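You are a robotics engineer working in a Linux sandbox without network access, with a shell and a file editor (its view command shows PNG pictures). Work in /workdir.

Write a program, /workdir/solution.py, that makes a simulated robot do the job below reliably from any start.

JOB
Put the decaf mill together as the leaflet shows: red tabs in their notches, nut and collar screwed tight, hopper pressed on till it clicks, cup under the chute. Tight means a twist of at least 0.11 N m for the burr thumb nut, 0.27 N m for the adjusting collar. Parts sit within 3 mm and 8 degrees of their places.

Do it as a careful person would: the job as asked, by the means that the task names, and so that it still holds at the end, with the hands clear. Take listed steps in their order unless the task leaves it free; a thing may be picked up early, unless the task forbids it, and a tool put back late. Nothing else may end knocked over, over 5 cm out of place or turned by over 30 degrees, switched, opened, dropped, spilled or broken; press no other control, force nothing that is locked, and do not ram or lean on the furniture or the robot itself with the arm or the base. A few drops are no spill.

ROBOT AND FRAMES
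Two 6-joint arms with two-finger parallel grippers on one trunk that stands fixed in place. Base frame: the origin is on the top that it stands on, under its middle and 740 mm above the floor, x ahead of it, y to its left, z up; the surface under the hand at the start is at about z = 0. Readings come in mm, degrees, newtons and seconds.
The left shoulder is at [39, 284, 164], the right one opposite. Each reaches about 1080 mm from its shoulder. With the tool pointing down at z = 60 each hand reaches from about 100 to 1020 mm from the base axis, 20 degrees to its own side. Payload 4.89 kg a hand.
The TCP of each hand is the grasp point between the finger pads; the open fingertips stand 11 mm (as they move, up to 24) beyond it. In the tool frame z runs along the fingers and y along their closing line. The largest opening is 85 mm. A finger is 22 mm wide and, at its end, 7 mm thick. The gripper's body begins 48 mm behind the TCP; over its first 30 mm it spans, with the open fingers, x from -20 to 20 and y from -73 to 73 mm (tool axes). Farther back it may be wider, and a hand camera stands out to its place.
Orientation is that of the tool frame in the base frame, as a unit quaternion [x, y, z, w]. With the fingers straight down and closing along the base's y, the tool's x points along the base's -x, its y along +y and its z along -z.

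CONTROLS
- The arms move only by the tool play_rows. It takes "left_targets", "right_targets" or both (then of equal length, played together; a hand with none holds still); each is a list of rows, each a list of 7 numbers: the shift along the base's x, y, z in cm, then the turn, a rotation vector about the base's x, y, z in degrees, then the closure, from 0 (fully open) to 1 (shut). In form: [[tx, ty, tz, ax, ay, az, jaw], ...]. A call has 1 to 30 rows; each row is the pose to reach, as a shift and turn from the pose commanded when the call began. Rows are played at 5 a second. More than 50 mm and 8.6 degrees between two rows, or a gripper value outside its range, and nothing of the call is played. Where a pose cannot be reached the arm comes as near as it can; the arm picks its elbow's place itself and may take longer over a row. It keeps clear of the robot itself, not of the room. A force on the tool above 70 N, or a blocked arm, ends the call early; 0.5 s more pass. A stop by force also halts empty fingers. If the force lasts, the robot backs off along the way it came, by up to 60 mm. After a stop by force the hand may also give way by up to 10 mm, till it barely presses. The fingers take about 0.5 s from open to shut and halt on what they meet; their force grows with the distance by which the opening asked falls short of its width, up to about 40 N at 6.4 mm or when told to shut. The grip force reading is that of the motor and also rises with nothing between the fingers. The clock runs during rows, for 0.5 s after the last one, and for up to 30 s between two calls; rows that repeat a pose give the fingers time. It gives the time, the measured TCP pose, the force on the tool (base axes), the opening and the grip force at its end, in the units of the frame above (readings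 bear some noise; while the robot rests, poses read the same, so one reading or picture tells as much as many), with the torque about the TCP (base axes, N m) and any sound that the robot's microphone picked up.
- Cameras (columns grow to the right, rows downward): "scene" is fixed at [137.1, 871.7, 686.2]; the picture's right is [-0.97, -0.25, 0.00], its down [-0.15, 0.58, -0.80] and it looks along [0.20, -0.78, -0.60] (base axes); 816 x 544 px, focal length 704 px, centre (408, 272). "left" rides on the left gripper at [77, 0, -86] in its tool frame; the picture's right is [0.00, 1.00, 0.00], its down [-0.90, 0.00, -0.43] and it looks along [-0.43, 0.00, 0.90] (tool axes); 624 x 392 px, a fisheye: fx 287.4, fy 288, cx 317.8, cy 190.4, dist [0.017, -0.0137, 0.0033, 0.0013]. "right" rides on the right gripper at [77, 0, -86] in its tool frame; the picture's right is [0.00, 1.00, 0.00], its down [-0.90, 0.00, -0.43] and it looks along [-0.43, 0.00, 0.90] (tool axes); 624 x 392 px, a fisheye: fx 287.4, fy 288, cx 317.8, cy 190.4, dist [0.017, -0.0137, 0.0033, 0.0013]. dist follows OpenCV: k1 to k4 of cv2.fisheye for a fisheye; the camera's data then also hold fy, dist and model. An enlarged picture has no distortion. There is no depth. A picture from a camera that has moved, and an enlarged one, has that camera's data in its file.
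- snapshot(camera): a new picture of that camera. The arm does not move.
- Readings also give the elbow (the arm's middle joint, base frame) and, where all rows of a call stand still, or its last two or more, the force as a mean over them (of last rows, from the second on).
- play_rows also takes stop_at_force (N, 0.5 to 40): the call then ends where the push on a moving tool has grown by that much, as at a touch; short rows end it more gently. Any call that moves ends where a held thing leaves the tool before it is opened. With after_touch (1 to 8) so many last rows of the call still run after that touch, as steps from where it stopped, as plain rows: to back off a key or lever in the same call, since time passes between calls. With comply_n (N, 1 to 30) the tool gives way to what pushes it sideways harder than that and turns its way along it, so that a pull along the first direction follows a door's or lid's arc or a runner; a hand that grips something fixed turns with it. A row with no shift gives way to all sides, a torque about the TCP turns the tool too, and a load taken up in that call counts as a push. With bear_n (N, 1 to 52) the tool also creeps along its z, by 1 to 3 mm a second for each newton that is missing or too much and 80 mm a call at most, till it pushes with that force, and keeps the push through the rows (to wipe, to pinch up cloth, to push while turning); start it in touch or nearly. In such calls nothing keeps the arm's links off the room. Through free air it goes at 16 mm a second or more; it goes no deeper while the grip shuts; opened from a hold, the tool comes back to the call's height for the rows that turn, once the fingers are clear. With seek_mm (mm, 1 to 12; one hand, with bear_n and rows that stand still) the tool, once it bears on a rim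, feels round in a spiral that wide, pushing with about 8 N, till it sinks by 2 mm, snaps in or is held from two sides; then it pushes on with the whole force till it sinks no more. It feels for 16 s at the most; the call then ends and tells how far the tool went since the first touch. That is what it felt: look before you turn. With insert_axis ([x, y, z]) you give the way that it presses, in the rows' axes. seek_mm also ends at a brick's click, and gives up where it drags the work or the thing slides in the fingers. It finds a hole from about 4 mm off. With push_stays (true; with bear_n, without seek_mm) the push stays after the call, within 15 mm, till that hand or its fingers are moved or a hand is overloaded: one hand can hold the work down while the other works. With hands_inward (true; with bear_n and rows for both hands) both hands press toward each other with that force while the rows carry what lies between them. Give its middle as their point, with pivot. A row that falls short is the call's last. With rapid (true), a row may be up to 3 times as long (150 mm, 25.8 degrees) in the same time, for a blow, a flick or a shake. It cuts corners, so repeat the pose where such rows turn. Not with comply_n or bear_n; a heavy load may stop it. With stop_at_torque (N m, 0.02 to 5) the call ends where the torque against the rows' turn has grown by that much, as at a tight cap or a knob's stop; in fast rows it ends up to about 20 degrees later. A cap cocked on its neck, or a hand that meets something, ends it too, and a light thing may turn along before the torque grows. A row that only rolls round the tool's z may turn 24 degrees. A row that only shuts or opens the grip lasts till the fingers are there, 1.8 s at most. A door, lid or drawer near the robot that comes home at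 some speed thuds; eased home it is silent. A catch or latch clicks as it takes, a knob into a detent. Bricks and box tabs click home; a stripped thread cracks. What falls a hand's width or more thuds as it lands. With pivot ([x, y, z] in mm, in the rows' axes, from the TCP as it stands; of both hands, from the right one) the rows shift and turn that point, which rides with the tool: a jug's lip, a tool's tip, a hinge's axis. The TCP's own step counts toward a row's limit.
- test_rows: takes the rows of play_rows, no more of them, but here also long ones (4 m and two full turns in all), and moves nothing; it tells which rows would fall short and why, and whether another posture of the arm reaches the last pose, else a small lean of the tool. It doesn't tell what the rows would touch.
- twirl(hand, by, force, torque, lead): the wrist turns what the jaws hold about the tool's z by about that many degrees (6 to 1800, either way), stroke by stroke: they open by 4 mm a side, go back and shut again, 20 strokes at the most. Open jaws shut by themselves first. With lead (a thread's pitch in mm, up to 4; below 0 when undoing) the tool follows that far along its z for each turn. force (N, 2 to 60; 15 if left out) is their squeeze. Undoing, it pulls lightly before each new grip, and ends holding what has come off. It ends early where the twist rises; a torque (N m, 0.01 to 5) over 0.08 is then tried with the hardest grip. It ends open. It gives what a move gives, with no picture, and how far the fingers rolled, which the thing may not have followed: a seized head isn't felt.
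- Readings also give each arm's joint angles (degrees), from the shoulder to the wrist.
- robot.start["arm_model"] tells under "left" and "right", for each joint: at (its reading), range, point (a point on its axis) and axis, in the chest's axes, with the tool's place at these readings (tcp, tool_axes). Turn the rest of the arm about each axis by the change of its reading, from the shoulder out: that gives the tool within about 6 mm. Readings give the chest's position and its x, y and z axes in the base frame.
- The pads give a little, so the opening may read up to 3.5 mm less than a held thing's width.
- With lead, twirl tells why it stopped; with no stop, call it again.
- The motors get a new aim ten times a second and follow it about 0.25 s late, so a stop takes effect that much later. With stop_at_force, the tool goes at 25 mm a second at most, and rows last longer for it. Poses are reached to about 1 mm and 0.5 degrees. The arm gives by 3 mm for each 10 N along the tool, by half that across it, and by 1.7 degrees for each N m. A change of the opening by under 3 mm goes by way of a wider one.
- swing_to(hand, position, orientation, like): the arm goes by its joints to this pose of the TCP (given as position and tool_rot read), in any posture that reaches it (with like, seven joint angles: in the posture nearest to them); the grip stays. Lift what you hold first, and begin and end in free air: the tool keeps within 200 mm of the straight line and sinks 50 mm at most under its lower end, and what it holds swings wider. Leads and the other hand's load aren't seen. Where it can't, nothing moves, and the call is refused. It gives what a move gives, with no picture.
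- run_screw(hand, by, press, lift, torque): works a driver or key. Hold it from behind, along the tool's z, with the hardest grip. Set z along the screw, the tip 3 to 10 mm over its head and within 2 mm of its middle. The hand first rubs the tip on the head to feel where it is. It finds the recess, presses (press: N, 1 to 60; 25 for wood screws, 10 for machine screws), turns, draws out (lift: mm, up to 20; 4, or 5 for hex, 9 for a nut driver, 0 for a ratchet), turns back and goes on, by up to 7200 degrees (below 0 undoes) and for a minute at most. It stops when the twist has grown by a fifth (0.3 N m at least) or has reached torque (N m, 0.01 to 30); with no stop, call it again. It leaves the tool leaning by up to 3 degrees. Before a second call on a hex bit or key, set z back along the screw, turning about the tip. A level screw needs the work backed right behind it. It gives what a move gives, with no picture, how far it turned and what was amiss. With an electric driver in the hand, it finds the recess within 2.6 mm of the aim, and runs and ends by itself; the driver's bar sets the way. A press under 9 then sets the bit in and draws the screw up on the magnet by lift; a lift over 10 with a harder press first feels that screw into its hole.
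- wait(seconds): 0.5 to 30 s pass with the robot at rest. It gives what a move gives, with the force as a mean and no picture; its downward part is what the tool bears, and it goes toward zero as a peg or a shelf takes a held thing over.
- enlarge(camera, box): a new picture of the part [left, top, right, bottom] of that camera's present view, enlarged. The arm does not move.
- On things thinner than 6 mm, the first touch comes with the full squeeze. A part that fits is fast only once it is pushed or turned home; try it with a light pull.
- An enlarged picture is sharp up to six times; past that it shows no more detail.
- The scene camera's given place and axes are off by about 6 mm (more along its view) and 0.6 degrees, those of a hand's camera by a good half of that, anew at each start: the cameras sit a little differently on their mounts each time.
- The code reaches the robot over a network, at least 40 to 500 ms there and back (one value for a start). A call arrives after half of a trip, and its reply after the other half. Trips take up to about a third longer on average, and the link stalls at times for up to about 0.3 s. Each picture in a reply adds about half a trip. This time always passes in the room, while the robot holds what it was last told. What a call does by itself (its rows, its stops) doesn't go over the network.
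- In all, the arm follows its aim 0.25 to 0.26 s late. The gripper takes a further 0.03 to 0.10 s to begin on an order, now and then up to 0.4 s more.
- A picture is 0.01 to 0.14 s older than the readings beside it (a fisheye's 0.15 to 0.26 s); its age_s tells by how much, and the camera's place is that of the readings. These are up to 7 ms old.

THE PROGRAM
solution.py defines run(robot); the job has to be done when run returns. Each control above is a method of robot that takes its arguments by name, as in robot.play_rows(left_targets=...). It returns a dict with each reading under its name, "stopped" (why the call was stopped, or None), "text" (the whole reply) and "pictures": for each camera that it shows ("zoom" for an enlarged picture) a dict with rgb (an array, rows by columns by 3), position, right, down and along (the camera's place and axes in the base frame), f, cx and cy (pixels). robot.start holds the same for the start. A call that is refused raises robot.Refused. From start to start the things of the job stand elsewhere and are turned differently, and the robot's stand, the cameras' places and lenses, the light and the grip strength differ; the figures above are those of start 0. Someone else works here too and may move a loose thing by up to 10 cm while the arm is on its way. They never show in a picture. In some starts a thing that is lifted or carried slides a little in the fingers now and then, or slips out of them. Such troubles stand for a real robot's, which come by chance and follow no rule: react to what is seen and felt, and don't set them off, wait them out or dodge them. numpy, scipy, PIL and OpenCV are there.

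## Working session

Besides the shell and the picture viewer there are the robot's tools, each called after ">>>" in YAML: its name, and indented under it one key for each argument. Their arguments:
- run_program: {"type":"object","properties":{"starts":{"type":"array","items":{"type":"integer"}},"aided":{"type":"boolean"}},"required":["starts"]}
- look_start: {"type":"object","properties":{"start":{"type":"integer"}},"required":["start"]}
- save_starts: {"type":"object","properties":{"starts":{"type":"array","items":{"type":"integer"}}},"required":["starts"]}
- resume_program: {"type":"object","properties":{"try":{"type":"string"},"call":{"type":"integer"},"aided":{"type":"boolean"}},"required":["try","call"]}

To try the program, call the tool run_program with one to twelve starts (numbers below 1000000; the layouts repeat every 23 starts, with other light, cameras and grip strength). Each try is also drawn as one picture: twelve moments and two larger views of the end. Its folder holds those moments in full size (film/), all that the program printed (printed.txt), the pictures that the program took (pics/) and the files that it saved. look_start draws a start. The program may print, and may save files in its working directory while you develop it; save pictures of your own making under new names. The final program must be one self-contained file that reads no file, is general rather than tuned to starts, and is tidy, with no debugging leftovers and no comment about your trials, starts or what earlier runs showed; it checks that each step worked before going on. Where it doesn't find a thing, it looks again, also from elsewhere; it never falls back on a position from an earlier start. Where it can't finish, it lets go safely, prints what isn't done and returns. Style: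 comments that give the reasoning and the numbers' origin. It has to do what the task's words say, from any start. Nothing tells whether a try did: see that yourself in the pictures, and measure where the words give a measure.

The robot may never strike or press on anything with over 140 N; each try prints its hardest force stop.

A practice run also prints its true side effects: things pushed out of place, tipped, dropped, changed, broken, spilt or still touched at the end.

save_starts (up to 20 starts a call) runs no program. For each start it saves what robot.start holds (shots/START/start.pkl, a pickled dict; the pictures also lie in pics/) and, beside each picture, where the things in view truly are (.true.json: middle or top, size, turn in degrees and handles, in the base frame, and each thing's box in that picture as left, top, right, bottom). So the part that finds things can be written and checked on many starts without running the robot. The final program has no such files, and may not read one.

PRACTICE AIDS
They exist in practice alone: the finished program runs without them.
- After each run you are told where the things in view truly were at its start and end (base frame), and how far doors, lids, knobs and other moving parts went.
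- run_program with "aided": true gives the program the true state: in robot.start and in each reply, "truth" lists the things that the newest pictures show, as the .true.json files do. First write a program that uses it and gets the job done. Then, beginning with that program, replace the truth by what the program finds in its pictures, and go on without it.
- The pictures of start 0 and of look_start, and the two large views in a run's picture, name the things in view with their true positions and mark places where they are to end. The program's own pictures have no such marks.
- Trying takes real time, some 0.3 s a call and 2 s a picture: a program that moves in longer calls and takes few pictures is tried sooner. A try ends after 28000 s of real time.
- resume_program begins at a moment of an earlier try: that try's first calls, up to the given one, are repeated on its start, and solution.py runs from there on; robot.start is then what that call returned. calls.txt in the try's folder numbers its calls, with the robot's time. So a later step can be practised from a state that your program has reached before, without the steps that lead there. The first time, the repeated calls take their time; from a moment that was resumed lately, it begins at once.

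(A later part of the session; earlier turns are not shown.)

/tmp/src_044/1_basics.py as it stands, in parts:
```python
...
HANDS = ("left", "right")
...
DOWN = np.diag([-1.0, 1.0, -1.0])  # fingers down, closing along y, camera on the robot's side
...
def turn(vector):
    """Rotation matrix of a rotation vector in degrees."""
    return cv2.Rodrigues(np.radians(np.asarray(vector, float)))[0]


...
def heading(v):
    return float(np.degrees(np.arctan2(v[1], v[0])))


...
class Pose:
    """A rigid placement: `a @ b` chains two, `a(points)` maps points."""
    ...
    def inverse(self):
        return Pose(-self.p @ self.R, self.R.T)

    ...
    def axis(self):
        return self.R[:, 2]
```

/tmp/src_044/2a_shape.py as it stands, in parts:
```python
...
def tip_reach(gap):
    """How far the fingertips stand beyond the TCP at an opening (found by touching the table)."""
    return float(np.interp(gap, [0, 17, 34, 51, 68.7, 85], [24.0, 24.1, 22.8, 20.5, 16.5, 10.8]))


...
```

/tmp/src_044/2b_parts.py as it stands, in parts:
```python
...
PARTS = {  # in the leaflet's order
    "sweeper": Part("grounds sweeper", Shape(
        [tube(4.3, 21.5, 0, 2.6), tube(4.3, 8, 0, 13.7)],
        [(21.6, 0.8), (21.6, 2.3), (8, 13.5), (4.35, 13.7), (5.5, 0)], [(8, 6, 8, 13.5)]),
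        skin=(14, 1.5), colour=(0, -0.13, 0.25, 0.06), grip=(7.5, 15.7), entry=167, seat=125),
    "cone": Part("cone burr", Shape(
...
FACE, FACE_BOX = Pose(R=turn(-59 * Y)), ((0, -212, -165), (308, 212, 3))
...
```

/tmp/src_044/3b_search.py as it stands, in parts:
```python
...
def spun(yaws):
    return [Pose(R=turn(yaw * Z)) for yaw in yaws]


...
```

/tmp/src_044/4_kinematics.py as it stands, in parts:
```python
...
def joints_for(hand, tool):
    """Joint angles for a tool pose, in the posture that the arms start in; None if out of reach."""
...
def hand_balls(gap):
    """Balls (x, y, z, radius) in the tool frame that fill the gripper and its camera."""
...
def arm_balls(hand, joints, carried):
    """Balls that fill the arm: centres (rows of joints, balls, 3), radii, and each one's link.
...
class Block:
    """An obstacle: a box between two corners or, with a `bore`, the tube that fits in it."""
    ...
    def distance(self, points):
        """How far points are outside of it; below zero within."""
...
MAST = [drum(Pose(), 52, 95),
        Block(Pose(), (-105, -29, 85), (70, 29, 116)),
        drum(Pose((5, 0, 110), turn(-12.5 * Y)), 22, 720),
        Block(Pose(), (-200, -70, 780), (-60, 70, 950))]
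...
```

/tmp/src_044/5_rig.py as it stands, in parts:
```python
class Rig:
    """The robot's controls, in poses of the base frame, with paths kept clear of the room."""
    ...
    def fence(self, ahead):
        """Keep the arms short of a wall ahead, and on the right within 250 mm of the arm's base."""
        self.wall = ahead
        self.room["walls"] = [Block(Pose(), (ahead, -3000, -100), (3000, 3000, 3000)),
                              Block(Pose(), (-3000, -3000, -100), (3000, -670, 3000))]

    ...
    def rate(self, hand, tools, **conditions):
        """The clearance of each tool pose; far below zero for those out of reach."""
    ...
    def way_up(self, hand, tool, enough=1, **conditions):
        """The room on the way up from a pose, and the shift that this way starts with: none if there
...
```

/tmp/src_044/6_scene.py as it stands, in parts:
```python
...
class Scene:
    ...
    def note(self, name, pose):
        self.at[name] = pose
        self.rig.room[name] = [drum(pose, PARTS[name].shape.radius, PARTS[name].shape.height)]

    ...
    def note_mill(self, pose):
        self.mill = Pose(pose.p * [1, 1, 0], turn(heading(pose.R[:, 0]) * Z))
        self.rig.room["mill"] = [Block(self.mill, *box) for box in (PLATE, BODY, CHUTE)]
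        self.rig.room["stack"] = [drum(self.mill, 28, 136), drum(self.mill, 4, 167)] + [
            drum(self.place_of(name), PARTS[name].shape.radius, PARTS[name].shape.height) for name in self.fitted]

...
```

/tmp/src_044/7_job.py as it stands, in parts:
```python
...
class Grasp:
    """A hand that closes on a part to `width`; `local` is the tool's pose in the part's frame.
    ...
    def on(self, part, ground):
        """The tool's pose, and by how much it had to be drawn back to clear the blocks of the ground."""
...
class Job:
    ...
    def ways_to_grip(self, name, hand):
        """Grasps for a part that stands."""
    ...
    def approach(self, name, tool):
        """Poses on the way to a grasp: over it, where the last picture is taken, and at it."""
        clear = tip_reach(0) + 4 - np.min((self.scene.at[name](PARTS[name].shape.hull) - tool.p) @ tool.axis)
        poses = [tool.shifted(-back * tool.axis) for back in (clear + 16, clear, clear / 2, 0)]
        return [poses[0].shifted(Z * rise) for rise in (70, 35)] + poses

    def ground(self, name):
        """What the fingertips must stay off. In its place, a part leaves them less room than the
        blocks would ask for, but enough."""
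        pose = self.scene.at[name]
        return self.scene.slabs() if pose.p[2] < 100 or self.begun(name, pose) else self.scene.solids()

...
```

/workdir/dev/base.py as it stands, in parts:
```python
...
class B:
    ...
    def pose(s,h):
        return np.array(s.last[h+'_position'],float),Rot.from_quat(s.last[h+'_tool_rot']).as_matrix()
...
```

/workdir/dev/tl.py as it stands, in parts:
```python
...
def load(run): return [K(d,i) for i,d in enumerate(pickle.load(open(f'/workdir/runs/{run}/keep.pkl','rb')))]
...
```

>>> run_program:
  starts: [2373,2381,2382,2388,2375,2377,2390,2372,2389,2369]

```text
start 2373: the program ran to its end; ended at 900 s after 430 calls; force stops 0; side effects: none; picture: runs/044_start2373/film.png
truly, at the start (base frame, mm): decaf mill middle [531.0, -10.0, 84.0], turned 97.0 degrees; grounds sweeper middle [289.0, 61.0, 7.0], turned -2.0 degrees; cone burr middle [389.0, 290.0, 17.0], turned -31.0 degrees; ring burr middle [406.0, 143.0, 26.0], turned 94.0 degrees; hopper seal middle [477.0, -138.0, 10.0], turned -66.0 degrees; small hopper lid middle [293.0, -356.0, 14.0], turned -34.0 degrees; grounds cup middle [299.0, -41.0, 28.0], turned 15.0 degrees; burr thumb nut middle [227.0, -83.0, 7.0], turned 14.0 degrees; adjusting collar middle [265.0, 158.0, 17.0], turned -133.0 degrees; small hopper middle [427.0, -287.0, 44.0], turned -53.0 degrees; mill leaflet middle [594.0, 360.0, 133.0], turned -90.0 degrees; mill parts board middle [345.0, 226.0, 4.0], turned -91.0 degrees; mill fittings board middle [340.0, -204.0, 4.0], turned -89.0 degrees
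truly, at the end (base frame, mm): decaf mill middle [531.0, -10.0, 84.0], turned 97.0 degrees; grounds sweeper middle [497.0, -14.0, 132.0], turned 5.0 degrees; cone burr middle [497.0, -14.0, 148.0], turned -69.0 degrees; ring burr middle [497.0, -15.0, 149.0], turned 97.0 degrees; hopper seal middle [498.0, -15.0, 151.0], turned -72.0 degrees; small hopper lid middle [498.0, -15.0, 235.0], turned 18.0 degrees; grounds cup middle [578.0, -5.0, 42.0], turned 141.0 degrees; burr thumb nut middle [497.0, -14.0, 164.0], turned -53.0 degrees; adjusting collar middle [497.0, -14.0, 138.0], turned -154.0 degrees; small hopper middle [497.0, -14.0, 192.0], turned -16.0 degrees; mill leaflet middle [594.0, 360.0, 133.0], turned -90.0 degrees; mill parts board middle [345.0, 226.0, 4.0], turned -91.0 degrees; mill fittings board middle [340.0, -204.0, 4.0], turned -89.0 degrees
grounds sweeper: in place
cone burr: in place
burr thumb nut: in place
ring burr: in place
adjusting collar: in place
hopper seal: in place
small hopper: in place
small hopper lid: in place
grounds cup: the grounds cup is not where it was
grounds cup: in place
The mill is put together.

start 2381: the program ran to its end; ended at 1908 s after 1046 calls; force stops 0; side effects: none; picture: runs/044_start2381/film.png
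truly, at the start (base frame, mm): decaf mill middle [274.0, -3.0, 84.0], turned 97.0 degrees; grounds sweeper middle [149.0, 299.0, 15.0], turned 141.0 degrees; cone burr middle [252.0, 199.0, 17.0], turned -77.0 degrees; ring burr middle [12.0, 208.0, 18.0], turned 78.0 degrees; hopper seal middle [138.0, -125.0, 13.0], turned -87.0 degrees; small hopper lid middle [121.0, -255.0, 20.0], turned 42.0 degrees; grounds cup middle [292.0, -171.0, 36.0], turned -109.0 degrees; burr thumb nut middle [102.0, 53.0, 7.0], turned 66.0 degrees; adjusting collar middle [247.0, 315.0, 17.0], turned -75.0 degrees; small hopper middle [328.0, -314.0, 41.0], turned 155.0 degrees; mill leaflet middle [518.0, 268.0, 133.0], turned -90.0 degrees; mill parts board middle [240.0, 220.0, 4.0], turned -90.0 degrees; mill fittings board middle [250.0, -197.0, 4.0], turned -87.0 degrees
truly, at the end (base frame, mm): decaf mill middle [275.0, -3.0, 84.0], turned 97.0 degrees; grounds sweeper middle [241.0, -7.0, 132.0], turned 119.0 degrees; cone burr middle [241.0, -7.0, 148.0], turned -44.0 degrees; ring burr middle [12.0, 208.0, 18.0], turned 78.0 degrees; hopper seal middle [138.0, -125.0, 13.0], turned -87.0 degrees; small hopper lid middle [121.0, -255.0, 20.0], turned 42.0 degrees; grounds cup middle [292.0, -171.0, 36.0], turned -109.0 degrees; burr thumb nut middle [165.0, -2.0, 7.0], turned 160.0 degrees; adjusting collar middle [247.0, 315.0, 17.0], turned -75.0 degrees; small hopper middle [328.0, -314.0, 41.0], turned 155.0 degrees; mill leaflet middle [518.0, 268.0, 133.0], turned -90.0 degrees; mill parts board middle [240.0, 220.0, 4.0], turned -90.0 degrees; mill fittings board middle [250.0, -197.0, 4.0], turned -87.0 degrees
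grounds sweeper: in place
cone burr: it slipped out of the fingers
cone burr: it slipped out of the fingers
cone burr: it slipped out of the fingers
cone burr: the left hand was held up on its way (stopped in row 2 (left hand): the force on the tool changed by as much as was asked; the commanded pose now lies on the row's line, as far along as the tool got)
cone burr: in place
burr thumb nut: it slipped out of the fingers
burr thumb nut: the fingers closed to 0 mm, not 18
burr thumb nut: the fingers closed to 0 mm, not 18
burr thumb nut: no hand can get at it
burr thumb nut: no hand can get at it
burr thumb nut: the burr thumb nut is nowhere to be seen
burr thumb nut: no hand can get at it
burr thumb nut: no hand can get at it
burr thumb nut: the burr thumb nut is nowhere to be seen
burr thumb nut: no hand can get at it
burr thumb nut: no hand can get at it
burr thumb nut: the burr thumb nut is nowhere to be seen
Not done: burr thumb nut, ring burr, adjusting collar, hopper seal, small hopper, small hopper lid, grounds cup

start 2382: the program ran to its end; ended at 918 s after 408 calls; force stops 0; side effects: none; picture: runs/044_start2382/film.png
truly, at the start (base frame, mm): decaf mill middle [460.0, -66.0, 84.0], turned 88.0 degrees; grounds sweeper middle [138.0, -189.0, 7.0], turned 80.0 degrees; cone burr middle [424.0, 251.0, 17.0], turned -40.0 degrees; ring burr middle [333.0, 323.0, 18.0], turned -97.0 degrees; hopper seal middle [166.0, 0.0, 5.0], turned 55.0 degrees; small hopper lid middle [356.0, -255.0, 22.0], turned -101.0 degrees; grounds cup middle [177.0, -98.0, 28.0], turned 175.0 degrees; burr thumb nut middle [383.0, 32.0, 7.0], turned -2.0 degrees; adjusting collar middle [291.0, 114.0, 17.0], turned -28.0 degrees; small hopper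 middle [551.0, -316.0, 36.0], turned 144.0 degrees; mill leaflet middle [614.0, 218.0, 133.0], turned -91.0 degrees; mill fittings board middle [333.0, -259.0, 4.0], turned -92.0 degrees; mill parts board middle [331.0, 172.0, 4.0], turned -88.0 degrees
truly, at the end (base frame, mm): decaf mill middle [460.0, -67.0, 84.0], turned 88.0 degrees; grounds sweeper middle [426.0, -66.0, 132.0], turned 108.0 degrees; cone burr middle [426.0, -66.0, 148.0], turned -93.0 degrees; ring burr middle [426.0, -66.0, 149.0], turned 88.0 degrees; hopper seal middle [426.0, -65.0, 151.0], turned 69.0 degrees; small hopper lid middle [426.0, -65.0, 235.0], turned -73.0 degrees; grounds cup middle [508.0, -68.0, 42.0], turned -82.0 degrees; burr thumb nut middle [426.0, -66.0, 164.0], turned -29.0 degrees; adjusting collar middle [426.0, -66.0, 138.0], turned -57.0 degrees; small hopper middle [426.0, -66.0, 192.0], turned 172.0 degrees; mill fittings board middle [333.0, -259.0, 4.0], turned -92.0 degrees; mill leaflet middle [614.0, 218.0, 133.0], turned -91.0 degrees; mill parts board middle [331.0, 172.0, 4.0], turned -88.0 degrees
grounds sweeper: in place
cone burr: in place
burr thumb nut: in place
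ring burr: in place
adjusting collar: in place
hopper seal: in place
small hopper: in place
small hopper lid: in place
grounds cup: in place
The mill is put together.

start 2388: the program ran to its end; ended at 882 s after 454 calls; force stops 0; side effects: none; picture: runs/044_start2388/film.png
truly, at the start (base frame, mm): decaf mill middle [300.0, 48.0, 84.0], turned 93.0 degrees; grounds sweeper middle [197.0, 306.0, 15.0], turned 92.0 degrees; cone burr middle [136.0, 288.0, 17.0], turned 162.0 degrees; ring burr middle [342.0, 283.0, 26.0], turned 51.0 degrees; hopper seal middle [263.0, -167.0, 13.0], turned 86.0 degrees; small hopper lid middle [125.0, -22.0, 18.0], turned 104.0 degrees; grounds cup middle [122.0, -206.0, 36.0], turned 118.0 degrees; adjusting collar middle [84.0, 104.0, 9.0], turned -54.0 degrees; small hopper middle [338.0, -329.0, 36.0], turned -172.0 degrees; mill leaflet middle [507.0, 375.0, 133.0], turned -93.0 degrees; mill parts board middle [240.0, 270.0, 4.0], turned -90.0 degrees
truly, at the end (base frame, mm): decaf mill middle [300.0, 48.0, 84.0], turned 94.0 degrees; grounds sweeper middle [266.0, 47.0, 132.0], turned 64.0 degrees; cone burr middle [266.0, 46.0, 148.0], turned 138.0 degrees; ring burr middle [266.0, 46.0, 149.0], turned -87.0 degrees; hopper seal middle [266.0, 46.0, 151.0], turned 107.0 degrees; small hopper lid middle [265.0, 46.0, 235.0], turned 2.0 degrees; grounds cup middle [348.0, 51.0, 42.0], turned 136.0 degrees; adjusting collar middle [266.0, 46.0, 138.0], turned -48.0 degrees; small hopper middle [266.0, 46.0, 192.0], turned -109.0 degrees; mill leaflet middle [507.0, 375.0, 133.0], turned -93.0 degrees; mill parts board middle [240.0, 270.0, 4.0], turned -90.0 degrees; mill fittings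 board middle [240.0, -150.0, 4.0], turned -90.0 degrees
grounds sweeper: in place
cone burr: in place
burr thumb nut: in place
ring burr: in place
adjusting collar: in place
hopper seal: in place
small hopper: in place
small hopper lid: in place
grounds cup: in place
The mill is put together.

start 2375: the program ran to its end; ended at 1064 s after 466 calls; force stops 0; side effects: none; picture: runs/044_start2375/film.png
truly, at the start (base frame, mm): decaf mill middle [207.0, 10.0, 84.0], turned -100.0 degrees; grounds sweeper middle [59.0, 275.0, 7.0], turned 22.0 degrees; cone burr middle [352.0, 241.0, 17.0], turned -143.0 degrees; ring burr middle [129.0, 130.0, 26.0], turned 90.0 degrees; hopper seal middle [380.0, -91.0, 9.0], turned -115.0 degrees; small hopper lid middle [105.0, -252.0, 20.0], turned -79.0 degrees; grounds cup middle [217.0, -137.0, 36.0], turned 144.0 degrees; burr thumb nut middle [211.0, 300.0, 15.0], turned 26.0 degrees; adjusting collar middle [251.0, 231.0, 17.0], turned 6.0 degrees; small hopper middle [260.0, -258.0, 44.0], turned -170.0 degrees; mill leaflet middle [510.0, 256.0, 133.0], turned -88.0 degrees; mill fittings board middle [240.0, -200.0, 4.0], turned -90.0 degrees
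truly, at the end (base frame, mm): decaf mill middle [207.0, 10.0, 84.0], turned -100.0 degrees; cone burr middle [241.0, 4.0, 148.0], turned 171.0 degrees; ring burr middle [240.0, 3.0, 149.0], turned 79.0 degrees; hopper seal middle [240.0, 4.0, 151.0], turned -96.0 degrees; small hopper lid middle [240.0, 3.0, 235.0], turned -60.0 degrees; grounds cup middle [160.0, 18.0, 42.0], turned 133.0 degrees; burr thumb nut middle [240.0, 4.0, 164.0], turned -9.0 degrees; adjusting collar middle [240.0, 4.0, 138.0], turned -44.0 degrees; small hopper middle [240.0, 4.0, 192.0], turned -134.0 degrees; mill leaflet middle [510.0, 256.0, 133.0], turned -88.0 degrees; mill parts board middle [240.0, 220.0, 4.0], turned -90.0 degrees; mill fittings board middle [240.0, -200.0, 4.0], turned -90.0 degrees
grounds sweeper: the grounds sweeper is not where it was
grounds sweeper: in place
cone burr: in place
burr thumb nut: in place
ring burr: in place
adjusting collar: in place
hopper seal: in place
small hopper: in place
small hopper lid: in place
grounds cup: in place
The mill is put together.

start 2377: the program ran to its end; ended at 840 s after 421 calls; force stops 0; side effects: none; picture: runs/044_start2377/film.png
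truly, at the start (base frame, mm): decaf mill middle [240.0, 10.0, 84.0], turned -90.0 degrees; grounds sweeper middle [76.0, 90.0, 7.0], turned 41.0 degrees; cone burr middle [42.0, 172.0, 9.0], turned 25.0 degrees; ring burr middle [93.0, 270.0, 22.0], turned 7.0 degrees; hopper seal middle [123.0, -103.0, 13.0], turned 90.0 degrees; small hopper lid middle [128.0, -245.0, 22.0], turned 32.0 degrees; grounds cup middle [257.0, -166.0, 36.0], turned 153.0 degrees; burr thumb nut middle [179.0, 145.0, 15.0], turned -14.0 degrees; adjusting collar middle [309.0, 162.0, 17.0], turned -49.0 degrees; small hopper middle [388.0, -251.0, 40.0], turned -149.0 degrees; mill leaflet middle [510.0, 338.0, 133.0], turned -88.0 degrees
truly, at the end (base frame, mm): decaf mill middle [240.0, 10.0, 84.0], turned -90.0 degrees; hopper seal middle [273.0, 10.0, 151.0], turned 75.0 degrees; small hopper lid middle [274.0, 11.0, 235.0], turned 62.0 degrees; grounds cup middle [191.0, 10.0, 42.0], turned 108.0 degrees; burr thumb nut middle [274.0, 10.0, 164.0], turned -15.0 degrees; adjusting collar middle [274.0, 10.0, 138.0], turned -75.0 degrees; small hopper middle [274.0, 10.0, 192.0], turned -105.0 degrees; mill leaflet middle [510.0, 338.0, 133.0], turned -88.0 degrees; mill parts board middle [240.0, 220.0, 4.0], turned -90.0 degrees; mill fittings board middle [231.0, -193.0, 4.0], turned -86.0 degrees
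grounds sweeper: in place
cone burr: in place
burr thumb nut: in place
ring burr: in place
adjusting collar: in place
hopper seal: in place
small hopper: in place
small hopper lid: in place
grounds cup: in place
The mill is put together.

start 2390: the program ran to its end; ended at 856 s after 434 calls; force stops 0; side effects: none; picture: runs/044_start2390/film.png
truly, at the start (base frame, mm): decaf mill middle [340.0, 10.0, 84.0], turned -90.0 degrees; grounds sweeper middle [330.0, 269.0, 15.0], turned 89.0 degrees; cone burr middle [446.0, 126.0, 17.0], turned -37.0 degrees; ring burr middle [194.0, 338.0, 19.0], turned -129.0 degrees; hopper seal middle [332.0, -134.0, 13.0], turned -98.0 degrees; small hopper lid middle [295.0, -295.0, 22.0], turned -162.0 degrees; grounds cup middle [114.0, -65.0, 28.0], turned 89.0 degrees; burr thumb nut middle [402.0, 398.0, 7.0], turned 128.0 degrees; adjusting collar middle [186.0, 44.0, 9.0], turned 64.0 degrees; small hopper middle [517.0, 0.0, 36.0], turned 48.0 degrees; mill leaflet middle [583.0, 319.0, 133.0], turned -89.0 degrees; mill fittings board middle [340.0, -200.0, 4.0], turned -90.0 degrees
truly, at the end (base frame, mm): decaf mill middle [340.0, 10.0, 84.0], turned -90.0 degrees; grounds sweeper middle [374.0, 10.0, 132.0], turned 43.0 degrees; cone burr middle [374.0, 10.0, 148.0], turned -32.0 degrees; hopper seal middle [374.0, 9.0, 151.0], turned -83.0 degrees; small hopper lid middle [374.0, 10.0, 235.0], turned -117.0 degrees; grounds cup middle [293.0, 9.0, 42.0], turned -30.0 degrees; burr thumb nut middle [374.0, 10.0, 164.0], turned 57.0 degrees; adjusting collar middle [374.0, 10.0, 138.0], turned 53.0 degrees; small hopper middle [374.0, 10.0, 192.0], turned 33.0 degrees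; mill leaflet middle [583.0, 319.0, 133.0], turned -89.0 degrees; mill parts board middle [340.0, 220.0, 4.0], turned -90.0 degrees; mill fittings board middle [340.0, -200.0, 4.0], turned -90.0 degrees
grounds sweeper: in place
cone burr: in place
burr thumb nut: in place
ring burr: in place
adjusting collar: in place
hopper seal: in place
small hopper: in place
small hopper lid: in place
grounds cup: in place
The mill is put together.

start 2372: the program ran to its end; ended at 829 s after 416 calls; force stops 0; side effects: none; picture: runs/044_start2372/film.png
truly, at the start (base frame, mm): decaf mill middle [308.0, -30.0, 84.0], turned -88.0 degrees; grounds sweeper middle [230.0, 97.0, 15.0], turned -24.0 degrees; cone burr middle [447.0, -27.0, 9.0], turned -108.0 degrees; ring burr middle [360.0, 83.0, 26.0], turned 5.0 degrees; hopper seal middle [500.0, -125.0, 5.0], turned 90.0 degrees; small hopper lid middle [267.0, -360.0, 21.0], turned 104.0 degrees; grounds cup middle [155.0, -185.0, 28.0], turned 103.0 degrees; burr thumb nut middle [443.0, -96.0, 7.0], turned 44.0 degrees; adjusting collar middle [333.0, 208.0, 17.0], turned 142.0 degrees; small hopper middle [435.0, -299.0, 44.0], turned -131.0 degrees; mill leaflet middle [594.0, 216.0, 133.0], turned -87.0 degrees; mill parts board middle [344.0, 177.0, 4.0], turned -92.0 degrees
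truly, at the end (base frame, mm): decaf mill middle [308.0, -30.0, 84.0], turned -87.0 degrees; grounds sweeper middle [342.0, -28.0, 132.0], turned -21.0 degrees; cone burr middle [342.0, -28.0, 148.0], turned 121.0 degrees; ring burr middle [342.0, -28.0, 149.0], turned 92.0 degrees; hopper seal middle [342.0, -29.0, 151.0], turned 107.0 degrees; small hopper lid middle [341.0, -28.0, 235.0], turned 122.0 degrees; grounds cup middle [260.0, -31.0, 42.0], turned 165.0 degrees; burr thumb nut middle [342.0, -28.0, 164.0], turned 72.0 degrees; adjusting collar middle [342.0, -28.0, 138.0], turned 101.0 degrees; small hopper middle [342.0, -28.0, 192.0], turned -99.0 degrees; mill leaflet middle [594.0, 216.0, 133.0], turned -87.0 degrees; mill fittings board middle [340.0, -250.0, 4.0], turned -90.0 degrees; mill parts board middle [344.0, 177.0, 4.0], turned -92.0 degrees
grounds sweeper: in place
cone burr: in place
burr thumb nut: in place
ring burr: in place
adjusting collar: in place
hopper seal: in place
small hopper: in place
small hopper lid: in place
grounds cup: in place
The mill is put together.

start 2389: the program ran to its end; ended at 865 s after 430 calls; force stops 0; side effects: none; picture: runs/044_start2389/film.png
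truly, at the start (base frame, mm): decaf mill middle [336.0, 5.0, 84.0], turned -91.0 degrees; grounds sweeper middle [238.0, 108.0, 13.0], turned 93.0 degrees; cone burr middle [228.0, 320.0, 17.0], turned -60.0 degrees; ring burr middle [186.0, 13.0, 18.0], turned -156.0 degrees; hopper seal middle [162.0, 140.0, 5.0], turned 80.0 degrees; small hopper lid middle [170.0, -242.0, 18.0], turned 71.0 degrees; grounds cup middle [451.0, -167.0, 36.0], turned -94.0 degrees; burr thumb nut middle [404.0, 365.0, 7.0], turned -24.0 degrees; adjusting collar middle [302.0, 243.0, 17.0], turned 111.0 degrees; small hopper middle [326.0, -221.0, 44.0], turned -88.0 degrees; mill leaflet middle [621.0, 323.0, 133.0], turned -90.0 degrees
truly, at the end (base frame, mm): decaf mill middle [335.0, 9.0, 84.0], turned -97.0 degrees; grounds sweeper middle [369.0, 5.0, 132.0], turned 102.0 degrees; cone burr middle [369.0, 5.0, 148.0], turned -83.0 degrees; ring burr middle [368.0, 4.0, 149.0], turned 83.0 degrees; hopper seal middle [368.0, 5.0, 151.0], turned 72.0 degrees; small hopper lid middle [368.0, 4.0, 235.0], turned 110.0 degrees; grounds cup middle [288.0, 15.0, 42.0], turned -115.0 degrees; burr thumb nut middle [369.0, 5.0, 164.0], turned -92.0 degrees; adjusting collar middle [369.0, 5.0, 138.0], turned 74.0 degrees; small hopper middle [369.0, 5.0, 192.0], turned -65.0 degrees; mill parts board middle [340.0, 220.0, 4.0], turned -90.0 degrees; mill leaflet middle [621.0, 323.0, 133.0], turned -90.0 degrees; mill fittings board middle [332.0, -197.0, 4.0], turned -97.0 degrees
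grounds sweeper: in place
cone burr: in place
burr thumb nut: in place
ring burr: in place
adjusting collar: in place
hopper seal: in place
small hopper: in place
small hopper lid: in place
grounds cup: in place
The mill is put together.

start 2369: the program ran to its end; ended at 892 s after 461 calls; force stops 0; side effects: none; picture: runs/044_start2369/film.png
truly, at the start (base frame, mm): decaf mill middle [324.0, 3.0, 84.0], turned -92.0 degrees; grounds sweeper middle [179.0, 43.0, 7.0], turned 26.0 degrees; cone burr middle [475.0, -1.0, 9.0], turned 179.0 degrees; ring burr middle [262.0, 344.0, 23.0], turned -69.0 degrees; hopper seal middle [222.0, -146.0, 13.0], turned 176.0 degrees; small hopper lid middle [538.0, -98.0, 14.0], turned -64.0 degrees; grounds cup middle [359.0, -170.0, 36.0], turned 172.0 degrees; burr thumb nut middle [346.0, 317.0, 15.0], turned -89.0 degrees; adjusting collar middle [410.0, 335.0, 15.0], turned -180.0 degrees; small hopper middle [480.0, -249.0, 41.0], turned -48.0 degrees; mill leaflet middle [612.0, 332.0, 133.0], turned -91.0 degrees; mill fittings board middle [338.0, -177.0, 4.0], turned -89.0 degrees; mill parts board middle [340.0, 220.0, 4.0], turned -90.0 degrees
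truly, at the end (base frame, mm): decaf mill middle [324.0, 4.0, 84.0], turned -92.0 degrees; grounds sweeper middle [358.0, 3.0, 132.0], turned -62.0 degrees; cone burr middle [358.0, 3.0, 148.0], turned -78.0 degrees; ring burr middle [358.0, 3.0, 149.0], turned -92.0 degrees; hopper seal middle [358.0, 3.0, 151.0], turned -171.0 degrees; small hopper lid middle [358.0, 3.0, 235.0], turned -36.0 degrees; grounds cup middle [275.0, 5.0, 42.0], turned 154.0 degrees; burr thumb nut middle [358.0, 3.0, 164.0], turned -148.0 degrees; adjusting collar middle [358.0, 3.0, 138.0], turned 114.0 degrees; small hopper middle [358.0, 3.0, 192.0], turned -4.0 degrees; mill leaflet middle [612.0, 332.0, 133.0], turned -91.0 degrees; mill parts board middle [340.0, 220.0, 4.0], turned -90.0 degrees; mill fittings board middle [338.0, -177.0, 4.0], turned -89.0 degrees
grounds sweeper: the grounds sweeper is not where it was
grounds sweeper: in place
cone burr: in place
burr thumb nut: in place
ring burr: in place
adjusting collar: in place
hopper seal: in place
small hopper: in place
small hopper lid: in place
grounds cup: in place
The mill is put together.
```

View /workdir/runs/044_start2381/film.png

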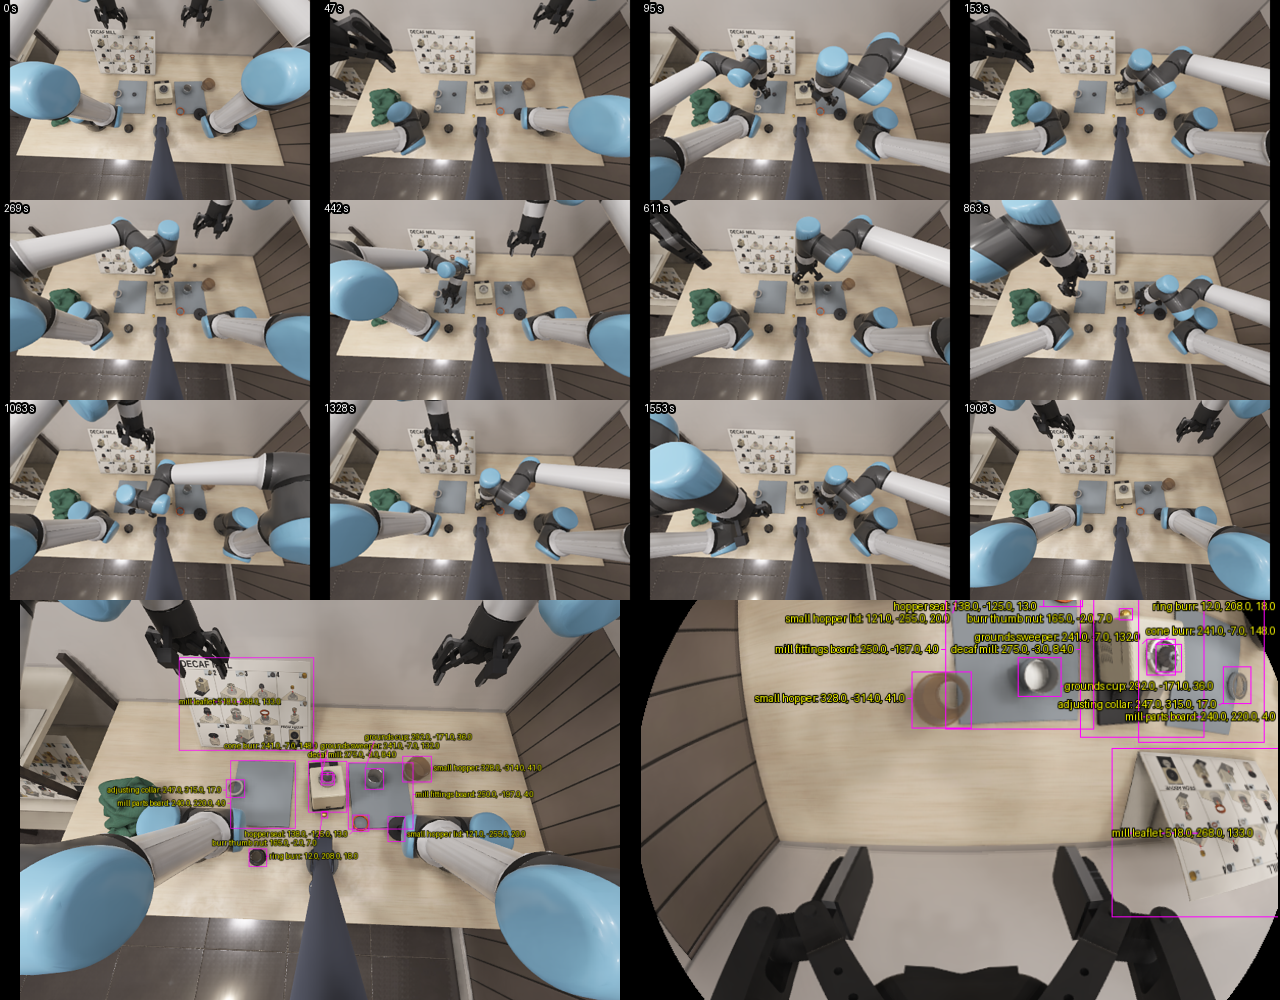

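```bash
cd /workdir; ls runs/044_start2381 | head; ls runs/044_start2381/pics | wc -l; grep -n -i -E "left the tool" runs/044_start2381/calls.txt | cut -c1-200; sed -n 1,5p runs/044_start2381/calls.txt | cut -c1-300; grep -n -E "^(PLATE|BODY|CHUTE|MAST|FEET|HOLDER)" -A2 src/*.py | cut -c1-170; grep -n '"nut"' -A3 src/2b_parts.py
```

```text
calls.txt
film
film.png
pics
printed.txt
solution.py
654
1 1.4 s play_rows
2 2.5 s wait
3 2.6 s enlarge
4 2.7 s enlarge
5 4.2 s play_rows
src/2b_parts.py:66:PLATE, BODY = ((-60, -54.3, 0), (128, 54.3, 14)), ((-55, -50, 0), (45, 50, 125))
src/2b_parts.py:67:CHUTE = ((40, -13, 83), (77, 13, 121))
src/2b_parts.py-68-OUTLINE = Shape(  # the edges of plate and chute; those of the body are rounded
src/2b_parts.py-69-    lines=[((x, -48, z), (x, 48, z)) for x in (-60, 128) for z in (1, 13.2)]
--
src/2b_parts.py:73:HOLDER = 82.0  # from the shaft to the middle of the cup's place, within a half-round ridge
src/2b_parts.py-74-RIDGE = 6  # its height at most; it leaves the cup a good millimetre of play
src/2b_parts.py-75-ARC = np.array([turn(degrees * Z) @ X for degrees in np.linspace(80, 280, 17)])  # it is open toward +x
--
src/4_kinematics.py:131:MAST = [drum(Pose(), 52, 95),
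src/4_kinematics.py-132-        Block(Pose(), (-105, -29, 85), (70, 29, 116)),
src/4_kinematics.py-133-        drum(Pose((5, 0, 110), turn(-12.5 * Y)), 22, 720),
--
src/4_kinematics.py:135:FEET = [drum(Pose((60, side * 420, 0)), 76, 40) for side in (-1, 1)]
src/4_kinematics.py-136-
src/4_kinematics.py-137-
34:    "nut": Part("burr thumb nut", Shape(
35-        [[(4.2, 0), (9.4, 0), (9.4, 11), (8, 13.2), (4, 14.4), (0, 14.6), (0, 11), (4.2, 11)]],
36-        [(9.4, 0.1), (9.1, 10.9), (7.9, 13.2), (4.3, 0)], [(9.4, 0, 9.4, 11)]),
37-        skin=(5, 7), colour=(-0.25, 0.55, 0.4, 0.15), grip=(3.5, 18.4), entry=167, seat=157),
```

```bash
cd /workdir; sed -n 60,137p src/4_kinematics.py; sed -n 266,290p src/7_job.py; cat > /tmp/n1.py <<'E'
exec(open('/workdir/dev/tl.py').read())
def truth(s):
    T={}
    for f in glob.glob(f'/workdir/shots/{s}/pics/*.true.json'):
        d=json.load(open(f))
        for t in (d if isinstance(d,list) else d.get('things',d)): T[t['name']]=t
    return T
def setup(s,fitted):
    job=Job(FakeRobot); sc,rig=job.scene,job.rig
    T=truth(s); m,t=T['decaf mill'],T['mill leaflet']
    R=turn((t['yaw']+90)*Z); sc.leaflet=Pose(np.array(t['centre'])*[1,1,0]-R@(96.5,0,0),R); rig.room['leaflet']=[Block(sc.leaflet@FACE,*FACE_BOX)]; rig.fence(sc.leaflet.p[0]+205)
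    sc.fitted=fitted; R=turn((m['yaw']-90)*Z); sc.note_mill(Pose(m['centre']-R@(34,0,0),R)); rig.floor=95
    return job
if __name__=='__main__':
  job=setup(12,['sweeper','cone']); sc,rig=job.scene,job.rig
  sc.note('seal',Pose((138,-125,8))); sc.note('cup',Pose((292,-171,8)))
  sc.note('nut',Pose((165,-2,0))); pose=sc.at['nut']; print(sc.mill.inverse()(pose.p))
  for B in (0,32):
    Rig.BULGE=B; res=[]
    for hand in HANDS:
      for g in job.ways_to_grip('nut',hand):
        tool,back=g.on(pose,job.ground('nut'))
        if back>=0.6*11: continue
        around={"carried": hand_balls(g.opening),"ignore":('nut',)}
        r=rig.rate(hand,job.approach('nut',tool),partner=False,floor=-15,**around)
        res.append((r.min(),hand,tool.axis,tool.R[:,0],back,r))
    res.sort(key=lambda r:-r[0])
    for r in res[:6]: print(B,*r)
E
timeout 200 python3 /tmp/n1.py
```

```text
                    np.arctan2(x @ np.cross(z, neck), -x @ neck)])
    q[0], q[3] = wrap(q[0]), wrap(q[3] - 104) + 104
    return q if np.all((q >= LOWEST) & (q <= HIGHEST)) else None


def hand_balls(gap):
    """Balls (x, y, z, radius) in the tool frame that fill the gripper and its camera."""
    tip, inner = tip_reach(gap), gap / 2
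    balls = [(0, 0, -140, 41), (0, 0, -112, 40), (78, 0, -92, 23), (50, 0, -108, 14), (-36, 0, -100, 22),
             (0, 0, -68, 21)]
    for s in (-1, 1):
        balls += [(x, s * (inner + 3.5), tip - z, 3.6) for x in (-7.5, 0, 7.5) for z in (3.5, 10, 18)]
        balls += [(x, s * (inner + 7), tip - z, 7.2) for x in (-4, 4) for z in (13, 24, 34)]
        balls += [(x, s * (inner + 8), tip - 46, 11) for x in (-9, 9)]
        balls += [(0, s * (inner + 19), tip - 50, 13), (0, s * (47 + gap / 8), tip - 72, 15),
                  (0, s * (52 + gap / 12), -84, 15), (0, s * 22, -72, 22)]
    return np.array(balls, float)


def part_balls(name, pose):
    """Two rings of balls that fill a part."""
    shape = PARTS[name].shape
    size = min(shape.radius, shape.height / 2, 12)
    centres = np.vstack([circle(shape.radius - size, z, 10) for z in (size, shape.height - size)])
    return np.column_stack([pose(centres), np.full(len(centres), 1.3 * size)])


def arm_balls(hand, joints, carried):
    """Balls that fill the arm: centres (rows of joints, balls, 3), radii, and each one's link.

    Links: 0 shoulder, 1 upper arm, 2 elbow and forearm, 3 wrist, 4 what the tool frame carries."""
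    side, elbow, wrist, palm, tcp, axes = links(joints)
    base, z = BASE + 0 * side, axes[:, :, 2]
    neck = wrist - WRIST_SIDE * side
    rods = ((0, base - 120 * Z, base + 10 * Z, 64, 4),
            (0, base - 40 * side, base - 150 * side, 63, 4),
            (1, base - UPPER_ARM_SIDE * side, elbow - UPPER_ARM_SIDE * side, 56, 10),
            (2, elbow - 150 * side, elbow - 10 * side, 63, 4),
            (2, elbow - FOREARM_SIDE * side, wrist - FOREARM_SIDE * side, 45, 10),
            (3, wrist + 12 * side, neck, 44, 4),
            (3, neck - 0.2 * (palm - neck), palm, 44, 4),
            (3, palm - 20 * z, palm + 70 * z, 43, 3))
    centres = [a[:, None] + (b - a)[:, None] * np.linspace(0, 1, n)[:, None] for _, a, b, _, n in rods]
    centres.append(tcp[:, None] + np.einsum("nij,bj->nbi", axes, carried[:, :3] * MIRROR[hand]))
    radii = np.concatenate([[r] * n for *_, r, n in rods] + [carried[:, 3]])
    link = np.concatenate([[k] * n for k, *_, n in rods] + [[4] * len(carried)])
    return np.concatenate(centres, axis=1) * MIRROR[hand], radii, link


class Block:
    """An obstacle: a box between two corners or, with a `bore`, the tube that fits in it."""

    def __init__(self, pose, low, high, bore=None):
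        self.local = (pose @ Pose(np.add(low, high) / 2)).inverse()
        self.half, self.bore = np.subtract(high, low) / 2, bore

    def distance(self, points):
        """How far points are outside of it; below zero within."""
        local = self.local(points)
        q = np.abs(local) - self.half
        if self.bore is not None:
            radius = np.hypot(local[..., 0], local[..., 1])
            q = np.stack([radius - self.half[0], self.bore - radius, q[..., 2]], axis=-1)
        return np.linalg.norm(np.maximum(q, 0), axis=-1) + np.minimum(q.max(axis=-1), 0)


def drum(pose, radius, top, foot=0, bore=-np.inf):
    return Block(pose, (-radius, -radius, foot), (radius, radius, top), bore)


# The camera mast on the trunk: foot, bracket, leaning pole and head.
MAST = [drum(Pose(), 52, 95),
        Block(Pose(), (-105, -29, 85), (70, 29, 116)),
        drum(Pose((5, 0, 110), turn(-12.5 * Y)), 22, 720),
        Block(Pose(), (-200, -70, 780), (-60, 70, 950))]
FEET = [drum(Pose((60, side * 420, 0)), 76, 40) for side in (-1, 1)]


                break
        else:
            raise Trouble("the arm cannot get down to it")
        rig.glide(hand, way[2], stop_at_force=6)
        scene.confirm(hand, name, pictures[hand])
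        pose = scene.at[name]
        tool = grasp.on(pose, self.ground(name))[0]
        over = self.approach(name, tool)[3]
        rig.glide(hand, over, 6)
        rig.settle(hand, over)
        self.handled = True
        scene.strike_out(name)
        if rig.line(hand, tool, 4, stop_at_force=5):
            if norm(rig.tool(hand).p - tool.p) > 3.5:
                raise Trouble("the fingers met something on the way down")
            tool = rig.tool(hand).shifted(-1.2 * tool.axis)  # they touch the ground
        rig.settle(hand, tool)
        rig.grip(hand, 0)
        if not grasp.least - 3.5 < rig.gap(hand) < grasp.width + 3.5:
            raise Trouble(f"the fingers closed to {rig.gap(hand):.0f} mm, not {grasp.width:.0f}")
        held = rig.tool(hand).inverse() @ pose
        if abs(held.axis[1]) < 0.3:  # the pads centre the part between them and set it square
            held = held.turned(swing(held.axis, held.axis * [1, 0, 1]), held(PARTS[name].middle))
            held = Pose(held.p * [1, 0, 1], held.R)
        rig.held[hand] = name, held
[-74.07  14.28   0.  ]
0 0.39230472806186745 right [ 0.41  0.23 -0.88] [-0.76 -0.44 -0.47] 3.0 [12.17 12.17  6.83  5.26  2.82  0.39]
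0 0.39230472806186745 right [ 0.41  0.23 -0.88] [0.76 0.44 0.47] 3.0 [12.17 12.17  5.1   2.51  2.82  0.39]
0 0.05492815573853527 right [ 0.33  0.33 -0.88] [-0.62 -0.62 -0.47] 4.0 [12.34 12.34  0.05  0.16  1.59  0.57]
0 0.05492815573853527 right [ 0.33  0.33 -0.88] [0.62 0.62 0.47] 4.0 [12.34 12.34  0.05  0.16  1.59  0.57]
0 0.05492815567592935 left [ 0.33  0.33 -0.88] [0.62 0.62 0.47] 4.0 [12.34 11.97  0.05  0.16  1.59  0.57]
0 0.054928155675920465 left [ 0.33  0.33 -0.88] [-0.62 -0.62 -0.47] 4.0 [12.34 11.97  0.05  0.16  1.59  0.57]
32 0.39230472806186745 right [ 0.41  0.23 -0.88] [-0.76 -0.44 -0.47] 3.0 [12.17 12.17  6.83  5.26  2.82  0.39]
32 0.39230472806186745 right [ 0.41  0.23 -0.88] [0.76 0.44 0.47] 3.0 [12.17 12.17  5.1   2.51  2.82  0.39]
32 0.05492815573853527 right [ 0.33  0.33 -0.88] [-0.62 -0.62 -0.47] 4.0 [12.34 12.34  0.05  0.16  1.59  0.57]
32 0.05492815573853527 right [ 0.33  0.33 -0.88] [0.62 0.62 0.47] 4.0 [12.34 12.34  0.05  0.16  1.59  0.57]
32 0.05492815567592935 left [ 0.33  0.33 -0.88] [0.62 0.62 0.47] 4.0 [12.34 11.97  0.05  0.16  1.59  0.57]
32 0.054928155675920465 left [ 0.33  0.33 -0.88] [-0.62 -0.62 -0.47] 4.0 [12.34 11.97  0.05  0.16  1.59  0.57]
```

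```bash
cd /workdir; cat > /tmp/n2.py <<'E'
__name__='x'
exec(open('/tmp/n1.py').read())
job=setup(12,['sweeper','cone']); sc,rig=job.scene,job.rig
sc.note('seal',Pose((138,-125,8))); sc.note('cup',Pose((292,-171,8)))
sc.note('nut',Pose((165,-2,0))); pose=sc.at['nut']; part=PARTS['nut']; res=[]
t0=time.time()
for hand in ('right',):
  for lean in (21,28,35,42,49,-21,-28,-35):
    for aside in (6,2,-2):
      aside*=np.sign(lean)
      R = DOWN @ turn(-lean * Y)
      crossing = (part.tips + (11 - abs(aside)) * abs(np.sin(np.radians(lean)))) * Z
      grip = Pose(crossing - R @ (aside, 0, tip_reach(part.width)), R)
      for turned in spun(np.arange(0,360,7.5)):
        g=Grasp(hand,turned@grip,part.width,0)
        if g.local.axis[0]<-0.1: continue
        tool,back=g.on(pose,job.ground('nut'))
        if back>=0.6*11: continue
        around={"carried": hand_balls(g.opening),"ignore":('nut',)}
        r=rig.rate(hand,job.approach('nut',tool),partner=False,floor=-15,**around)
        if r.min()>-1:
            c,rr,l=arm_balls(hand,joints_for(hand,tool)[None],around['carried'])
            d=[round(float((b.distance(c)-rr).min()),1) for b in rig.room['mill'][:2]+MAST[:3]]
            res.append((round(r.min(),1),hand,lean,aside,round(heading(tool.axis)),back,r,d,round(rig.way_up(hand,tool,**around)[0],1)))
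res.sort(key=lambda r:-r[0])
for r in res[:16]: print(*r)
print(time.time()-t0)
E
timeout 200 python3 /tmp/n2.py; grep -n -v -E "enlarge|wait" runs/044_start2381/calls.txt | sed -n 200,300p | tr '\n' ';' | cut -c1-3000; ls runs/044_start2381/pics | sed -n '300,420p' | grep png | tr '\n' ' '
```

```text
3.0 right 21 -2 30 5.5 [14.43 14.43 13.31  9.15  6.28  3.02] [3.0, 6.7, 12.5, 9.1, 42.9] 6.7
2.0 right 21 -2 38 6.0 [11.84 11.84 11.33  6.39  5.23  1.96] [2.0, 4.3, 27.7, 12.9, 57.3] 4.3
1.1 right 21 2 30 4.5 [10.99 10.99 10.99  5.71  4.33  1.11] [1.1, 2.9, 13.7, 7.1, 43.8] 2.9
1.1 right 21 -2 -30 6.0 [9.27 9.27 9.27 4.69 3.7  1.13] [1.1, 2.7, 9.7, 5.2, 19.3] 2.7
0.7 right 28 2 30 2.0 [14.7  14.7   4.09  3.85  3.19  0.66] [0.7, 3.2, 11.4, 3.2, 36.9] 3.2
0.7 right -28 -2 30 2.0 [14.7  14.7   4.09  2.17  2.47  0.66] [0.7, 2.0, 26.0, 3.0, 36.9] 3.2
0.6 right 21 2 38 4.5 [8.62 8.62 8.11 3.17 1.87 0.58] [0.9, 0.6, 28.2, 16.3, 57.8] 0.6
0.4 right 28 6 30 3.0 [12.17 12.17  6.83  5.26  2.82  0.39] [1.1, 0.4, 12.2, 5.8, 38.2] 0.4
0.4 right -28 -6 30 3.0 [12.17 12.17  5.1   2.51  2.82  0.39] [1.1, 0.4, 27.8, 4.0, 38.2] 0.4
0.3 right 28 2 38 2.0 [12.09 12.09  3.1   3.3   3.48  0.25] [0.3, 1.3, 27.3, 7.2, 51.6] 1.3
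0.3 right -28 -2 38 2.0 [12.09 12.09  3.1   3.3   3.48  0.25] [0.3, 1.3, 27.3, 7.2, 51.6] 1.3
0.1 right 28 -2 45 4.0 [12.34 12.34  0.05  0.16  1.59  0.57] [0.6, 2.6, 22.6, 3.0, 47.2] 2.6
0.1 right -28 2 45 4.0 [12.34 12.34  0.05  0.16  1.59  0.57] [0.6, 2.6, 22.6, 3.0, 47.2] 2.6
-0.1 right 28 -2 30 3.5 [17.96 15.92  0.61  0.66  0.01 -0.13] [3.0, 7.1, 10.6, -0.1, 35.4] 6.9
-0.1 right -21 -2 30 4.5 [10.99 10.99 10.99  5.71  3.81 -0.12] [1.1, -0.1, 35.3, 8.1, 53.1] 2.9
-0.1 right -21 -2 38 4.5 [ 8.62  8.62  8.11  3.17  1.87 -0.12] [0.9, -0.1, 38.8, 16.3, 61.5] 0.6
0.8591623306274414
365:365 615.9 s play_rows;368:368 618.3 s play_rows;369:369 619.1 s play_rows;370:370 619.9 s play_rows;371:371 620.7 s play_rows;372:372 622.5 s play_rows;373:373 623.4 s play_rows;374:374 625.6 s play_rows;375:375 626.4 s play_rows;376:376 627.4 s play_rows;377:377 629.2 s play_rows;378:378 630.3 s play_rows;379:379 631.6 s play_rows;382:382 634.4 s play_rows;383:383 636.5 s play_rows;384:384 640.2 s play_rows;387:387 642.8 s play_rows;388:388 647.4 s play_rows;391:391 654.0 s play_rows;392:392 655.2 s play_rows;393:393 655.3 s test_rows;394:394 658.7 s play_rows;397:397 661.1 s play_rows;398:398 661.9 s play_rows;399:399 663.3 s play_rows;400:400 664.3 s play_rows;401:401 665.2 s play_rows;402:402 667.0 s play_rows;403:403 668.7 s play_rows;404:404 671.1 s play_rows;406:406 673.6 s play_rows;407:407 675.2 s play_rows;408:408 677.5 s play_rows;409:409 679.7 s play_rows;412:412 685.5 s play_rows;415:415 690.1 s play_rows;416:416 692.5 s play_rows;420:420 697.5 s play_rows;424:424 700.6 s play_rows;428:428 703.8 s play_rows;432:432 725.8 s play_rows;435:435 731.6 s play_rows;438:438 738.3 s play_rows;439:439 741.0 s play_rows;442:442 744.5 s play_rows;443:443 748.1 s play_rows;446:446 753.3 s play_rows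;447:447 760.0 s play_rows;448:448 761.0 s play_rows;449:449 762.1 s play_rows;450:450 762.2 s test_rows;451:451 765.6 s play_rows;454:454 768.1 s play_rows;455:455 769.3 s play_rows;456:456 770.3 s play_rows;458:458 772.9 s play_rows;459:459 774.2 s play_rows;460:460 775.8 s play_rows;461:461 778.5 s play_rows;462:462 782.3 s play_rows;466:466 784.9 s play_rows;467:467 788.1 s play_rows;471:471 791.2 s play_rows;475:475 794.4 s play_rows;479:479 818.3 s play_rows;482:482 824.1 s play_rows;485:485 829.0 s play_rows;488:488 837.5 s play_rows;491:491 845.4 s play_rows;492:492 848.1 s play_rows;495:495 853.0 s play_rows;498:498 858.5 s play_rows;501:501 863.3 s play_rows;504:504 869.8 s play_rows;505:505 873.0 s play_rows;508:508 876.7 s play_rows;509:509 879.7 s play_rows;512:512 885.9 s play_rows;513:513 892.6 s play_rows;514:514 893.6 s play_rows;515:515 894.9 s play_rows;516:516 895.0 s test_rows;517:517 898.3 s play_rows;520:520 900.8 s play_rows;521:521 901.6 s play_rows;522:522 902.8 s play_rows;523:523 903.5 s play_rows;524:524 904.3 s play_rows;525:525 905.3 s play_rows;527:527 907.9 s play_rows;528:528 909.2 s play_rows;529:529 910.8 s play_rows;530:530 912.0 s play_rows;531:531 917.0 s play_rows;535:535 922.8 s play_rows;539:539 926.0 s play_rows;543:543 929.1 s play_rows;547:547 953.3 s play_rows;550:550 959.1 s play_rows;554:554 964.8 s play_rows;555:555 966.6 s play_rows;
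488_zoom.png 492_zoom.png 501_zoom.png 512_zoom.png 513_zoom.png 517_zoom.png 518_zoom.png 521_zoom.png 522_zoom.png 525_zoom.png 526_zoom.png 530_zoom.png 533_zoom.png 536_zoom.png 539_zoom.png 543_zoom.png 546_zoom.png 549_zoom.png 553_zoom.png 557_zoom.png 561_zoom.png 569_zoom.png 584_zoom.png 585_zoom.png 588_zoom.png 589_zoom.png 592_zoom.png 593_zoom.png 596_zoom.png 597_zoom.png 600_zoom.png 604_zoom.png 609_zoom.png 610_zoom.png 613_zoom.png 614_zoom.png 617_zoom.png 618_zoom.png 621_zoom.png 622_zoom.png 625_zoom.png 630_zoom.png 636_zoom.png 637_zoom.png 640_zoom.png 641_zoom.png 644_zoom.png 645_zoom.png 648_zoom.png 649_zoom.png 652_zoom.png 656_zoom.png 660_zoom.png 663_zoom.png 666_zoom.png 670_zoom.png 673_zoom.png 674_zoom.png 677_zoom.png 678_zoom.png 681_zoom.png 
```

```bash
cd /workdir; cat > /tmp/sh.py <<'E'
import glob,cv2,numpy as np,json,re
fs=sorted(glob.glob('runs/044_start2381/pics/*_zoom.png'),key=lambda f:int(f.split('/')[-1].split('_')[0]))
out=[]
for f in fs:
    n=int(f.split('/')[-1].split('_')[0])
    if not 540<=n<=900: continue
    d=json.load(open(f[:-4]+'.json'))
    im=cv2.imread(f)
    if d['position'][2]>330: continue
    im=cv2.resize(im,(200,200),interpolation=cv2.INTER_AREA); cv2.putText(im,f"{n} {[round(x) for x in d['position']]}",(2,12),0,.4,(0,255,255),1); out.append(im)
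out=out[:48]
while len(out)%8: out.append(0*out[0])
cv2.imwrite('view/n2381.png',np.vstack([np.hstack(out[i:i+8]) for i in range(0,len(out),8)]))
E
python3 /tmp/sh.py
```

```text
(no output)
```

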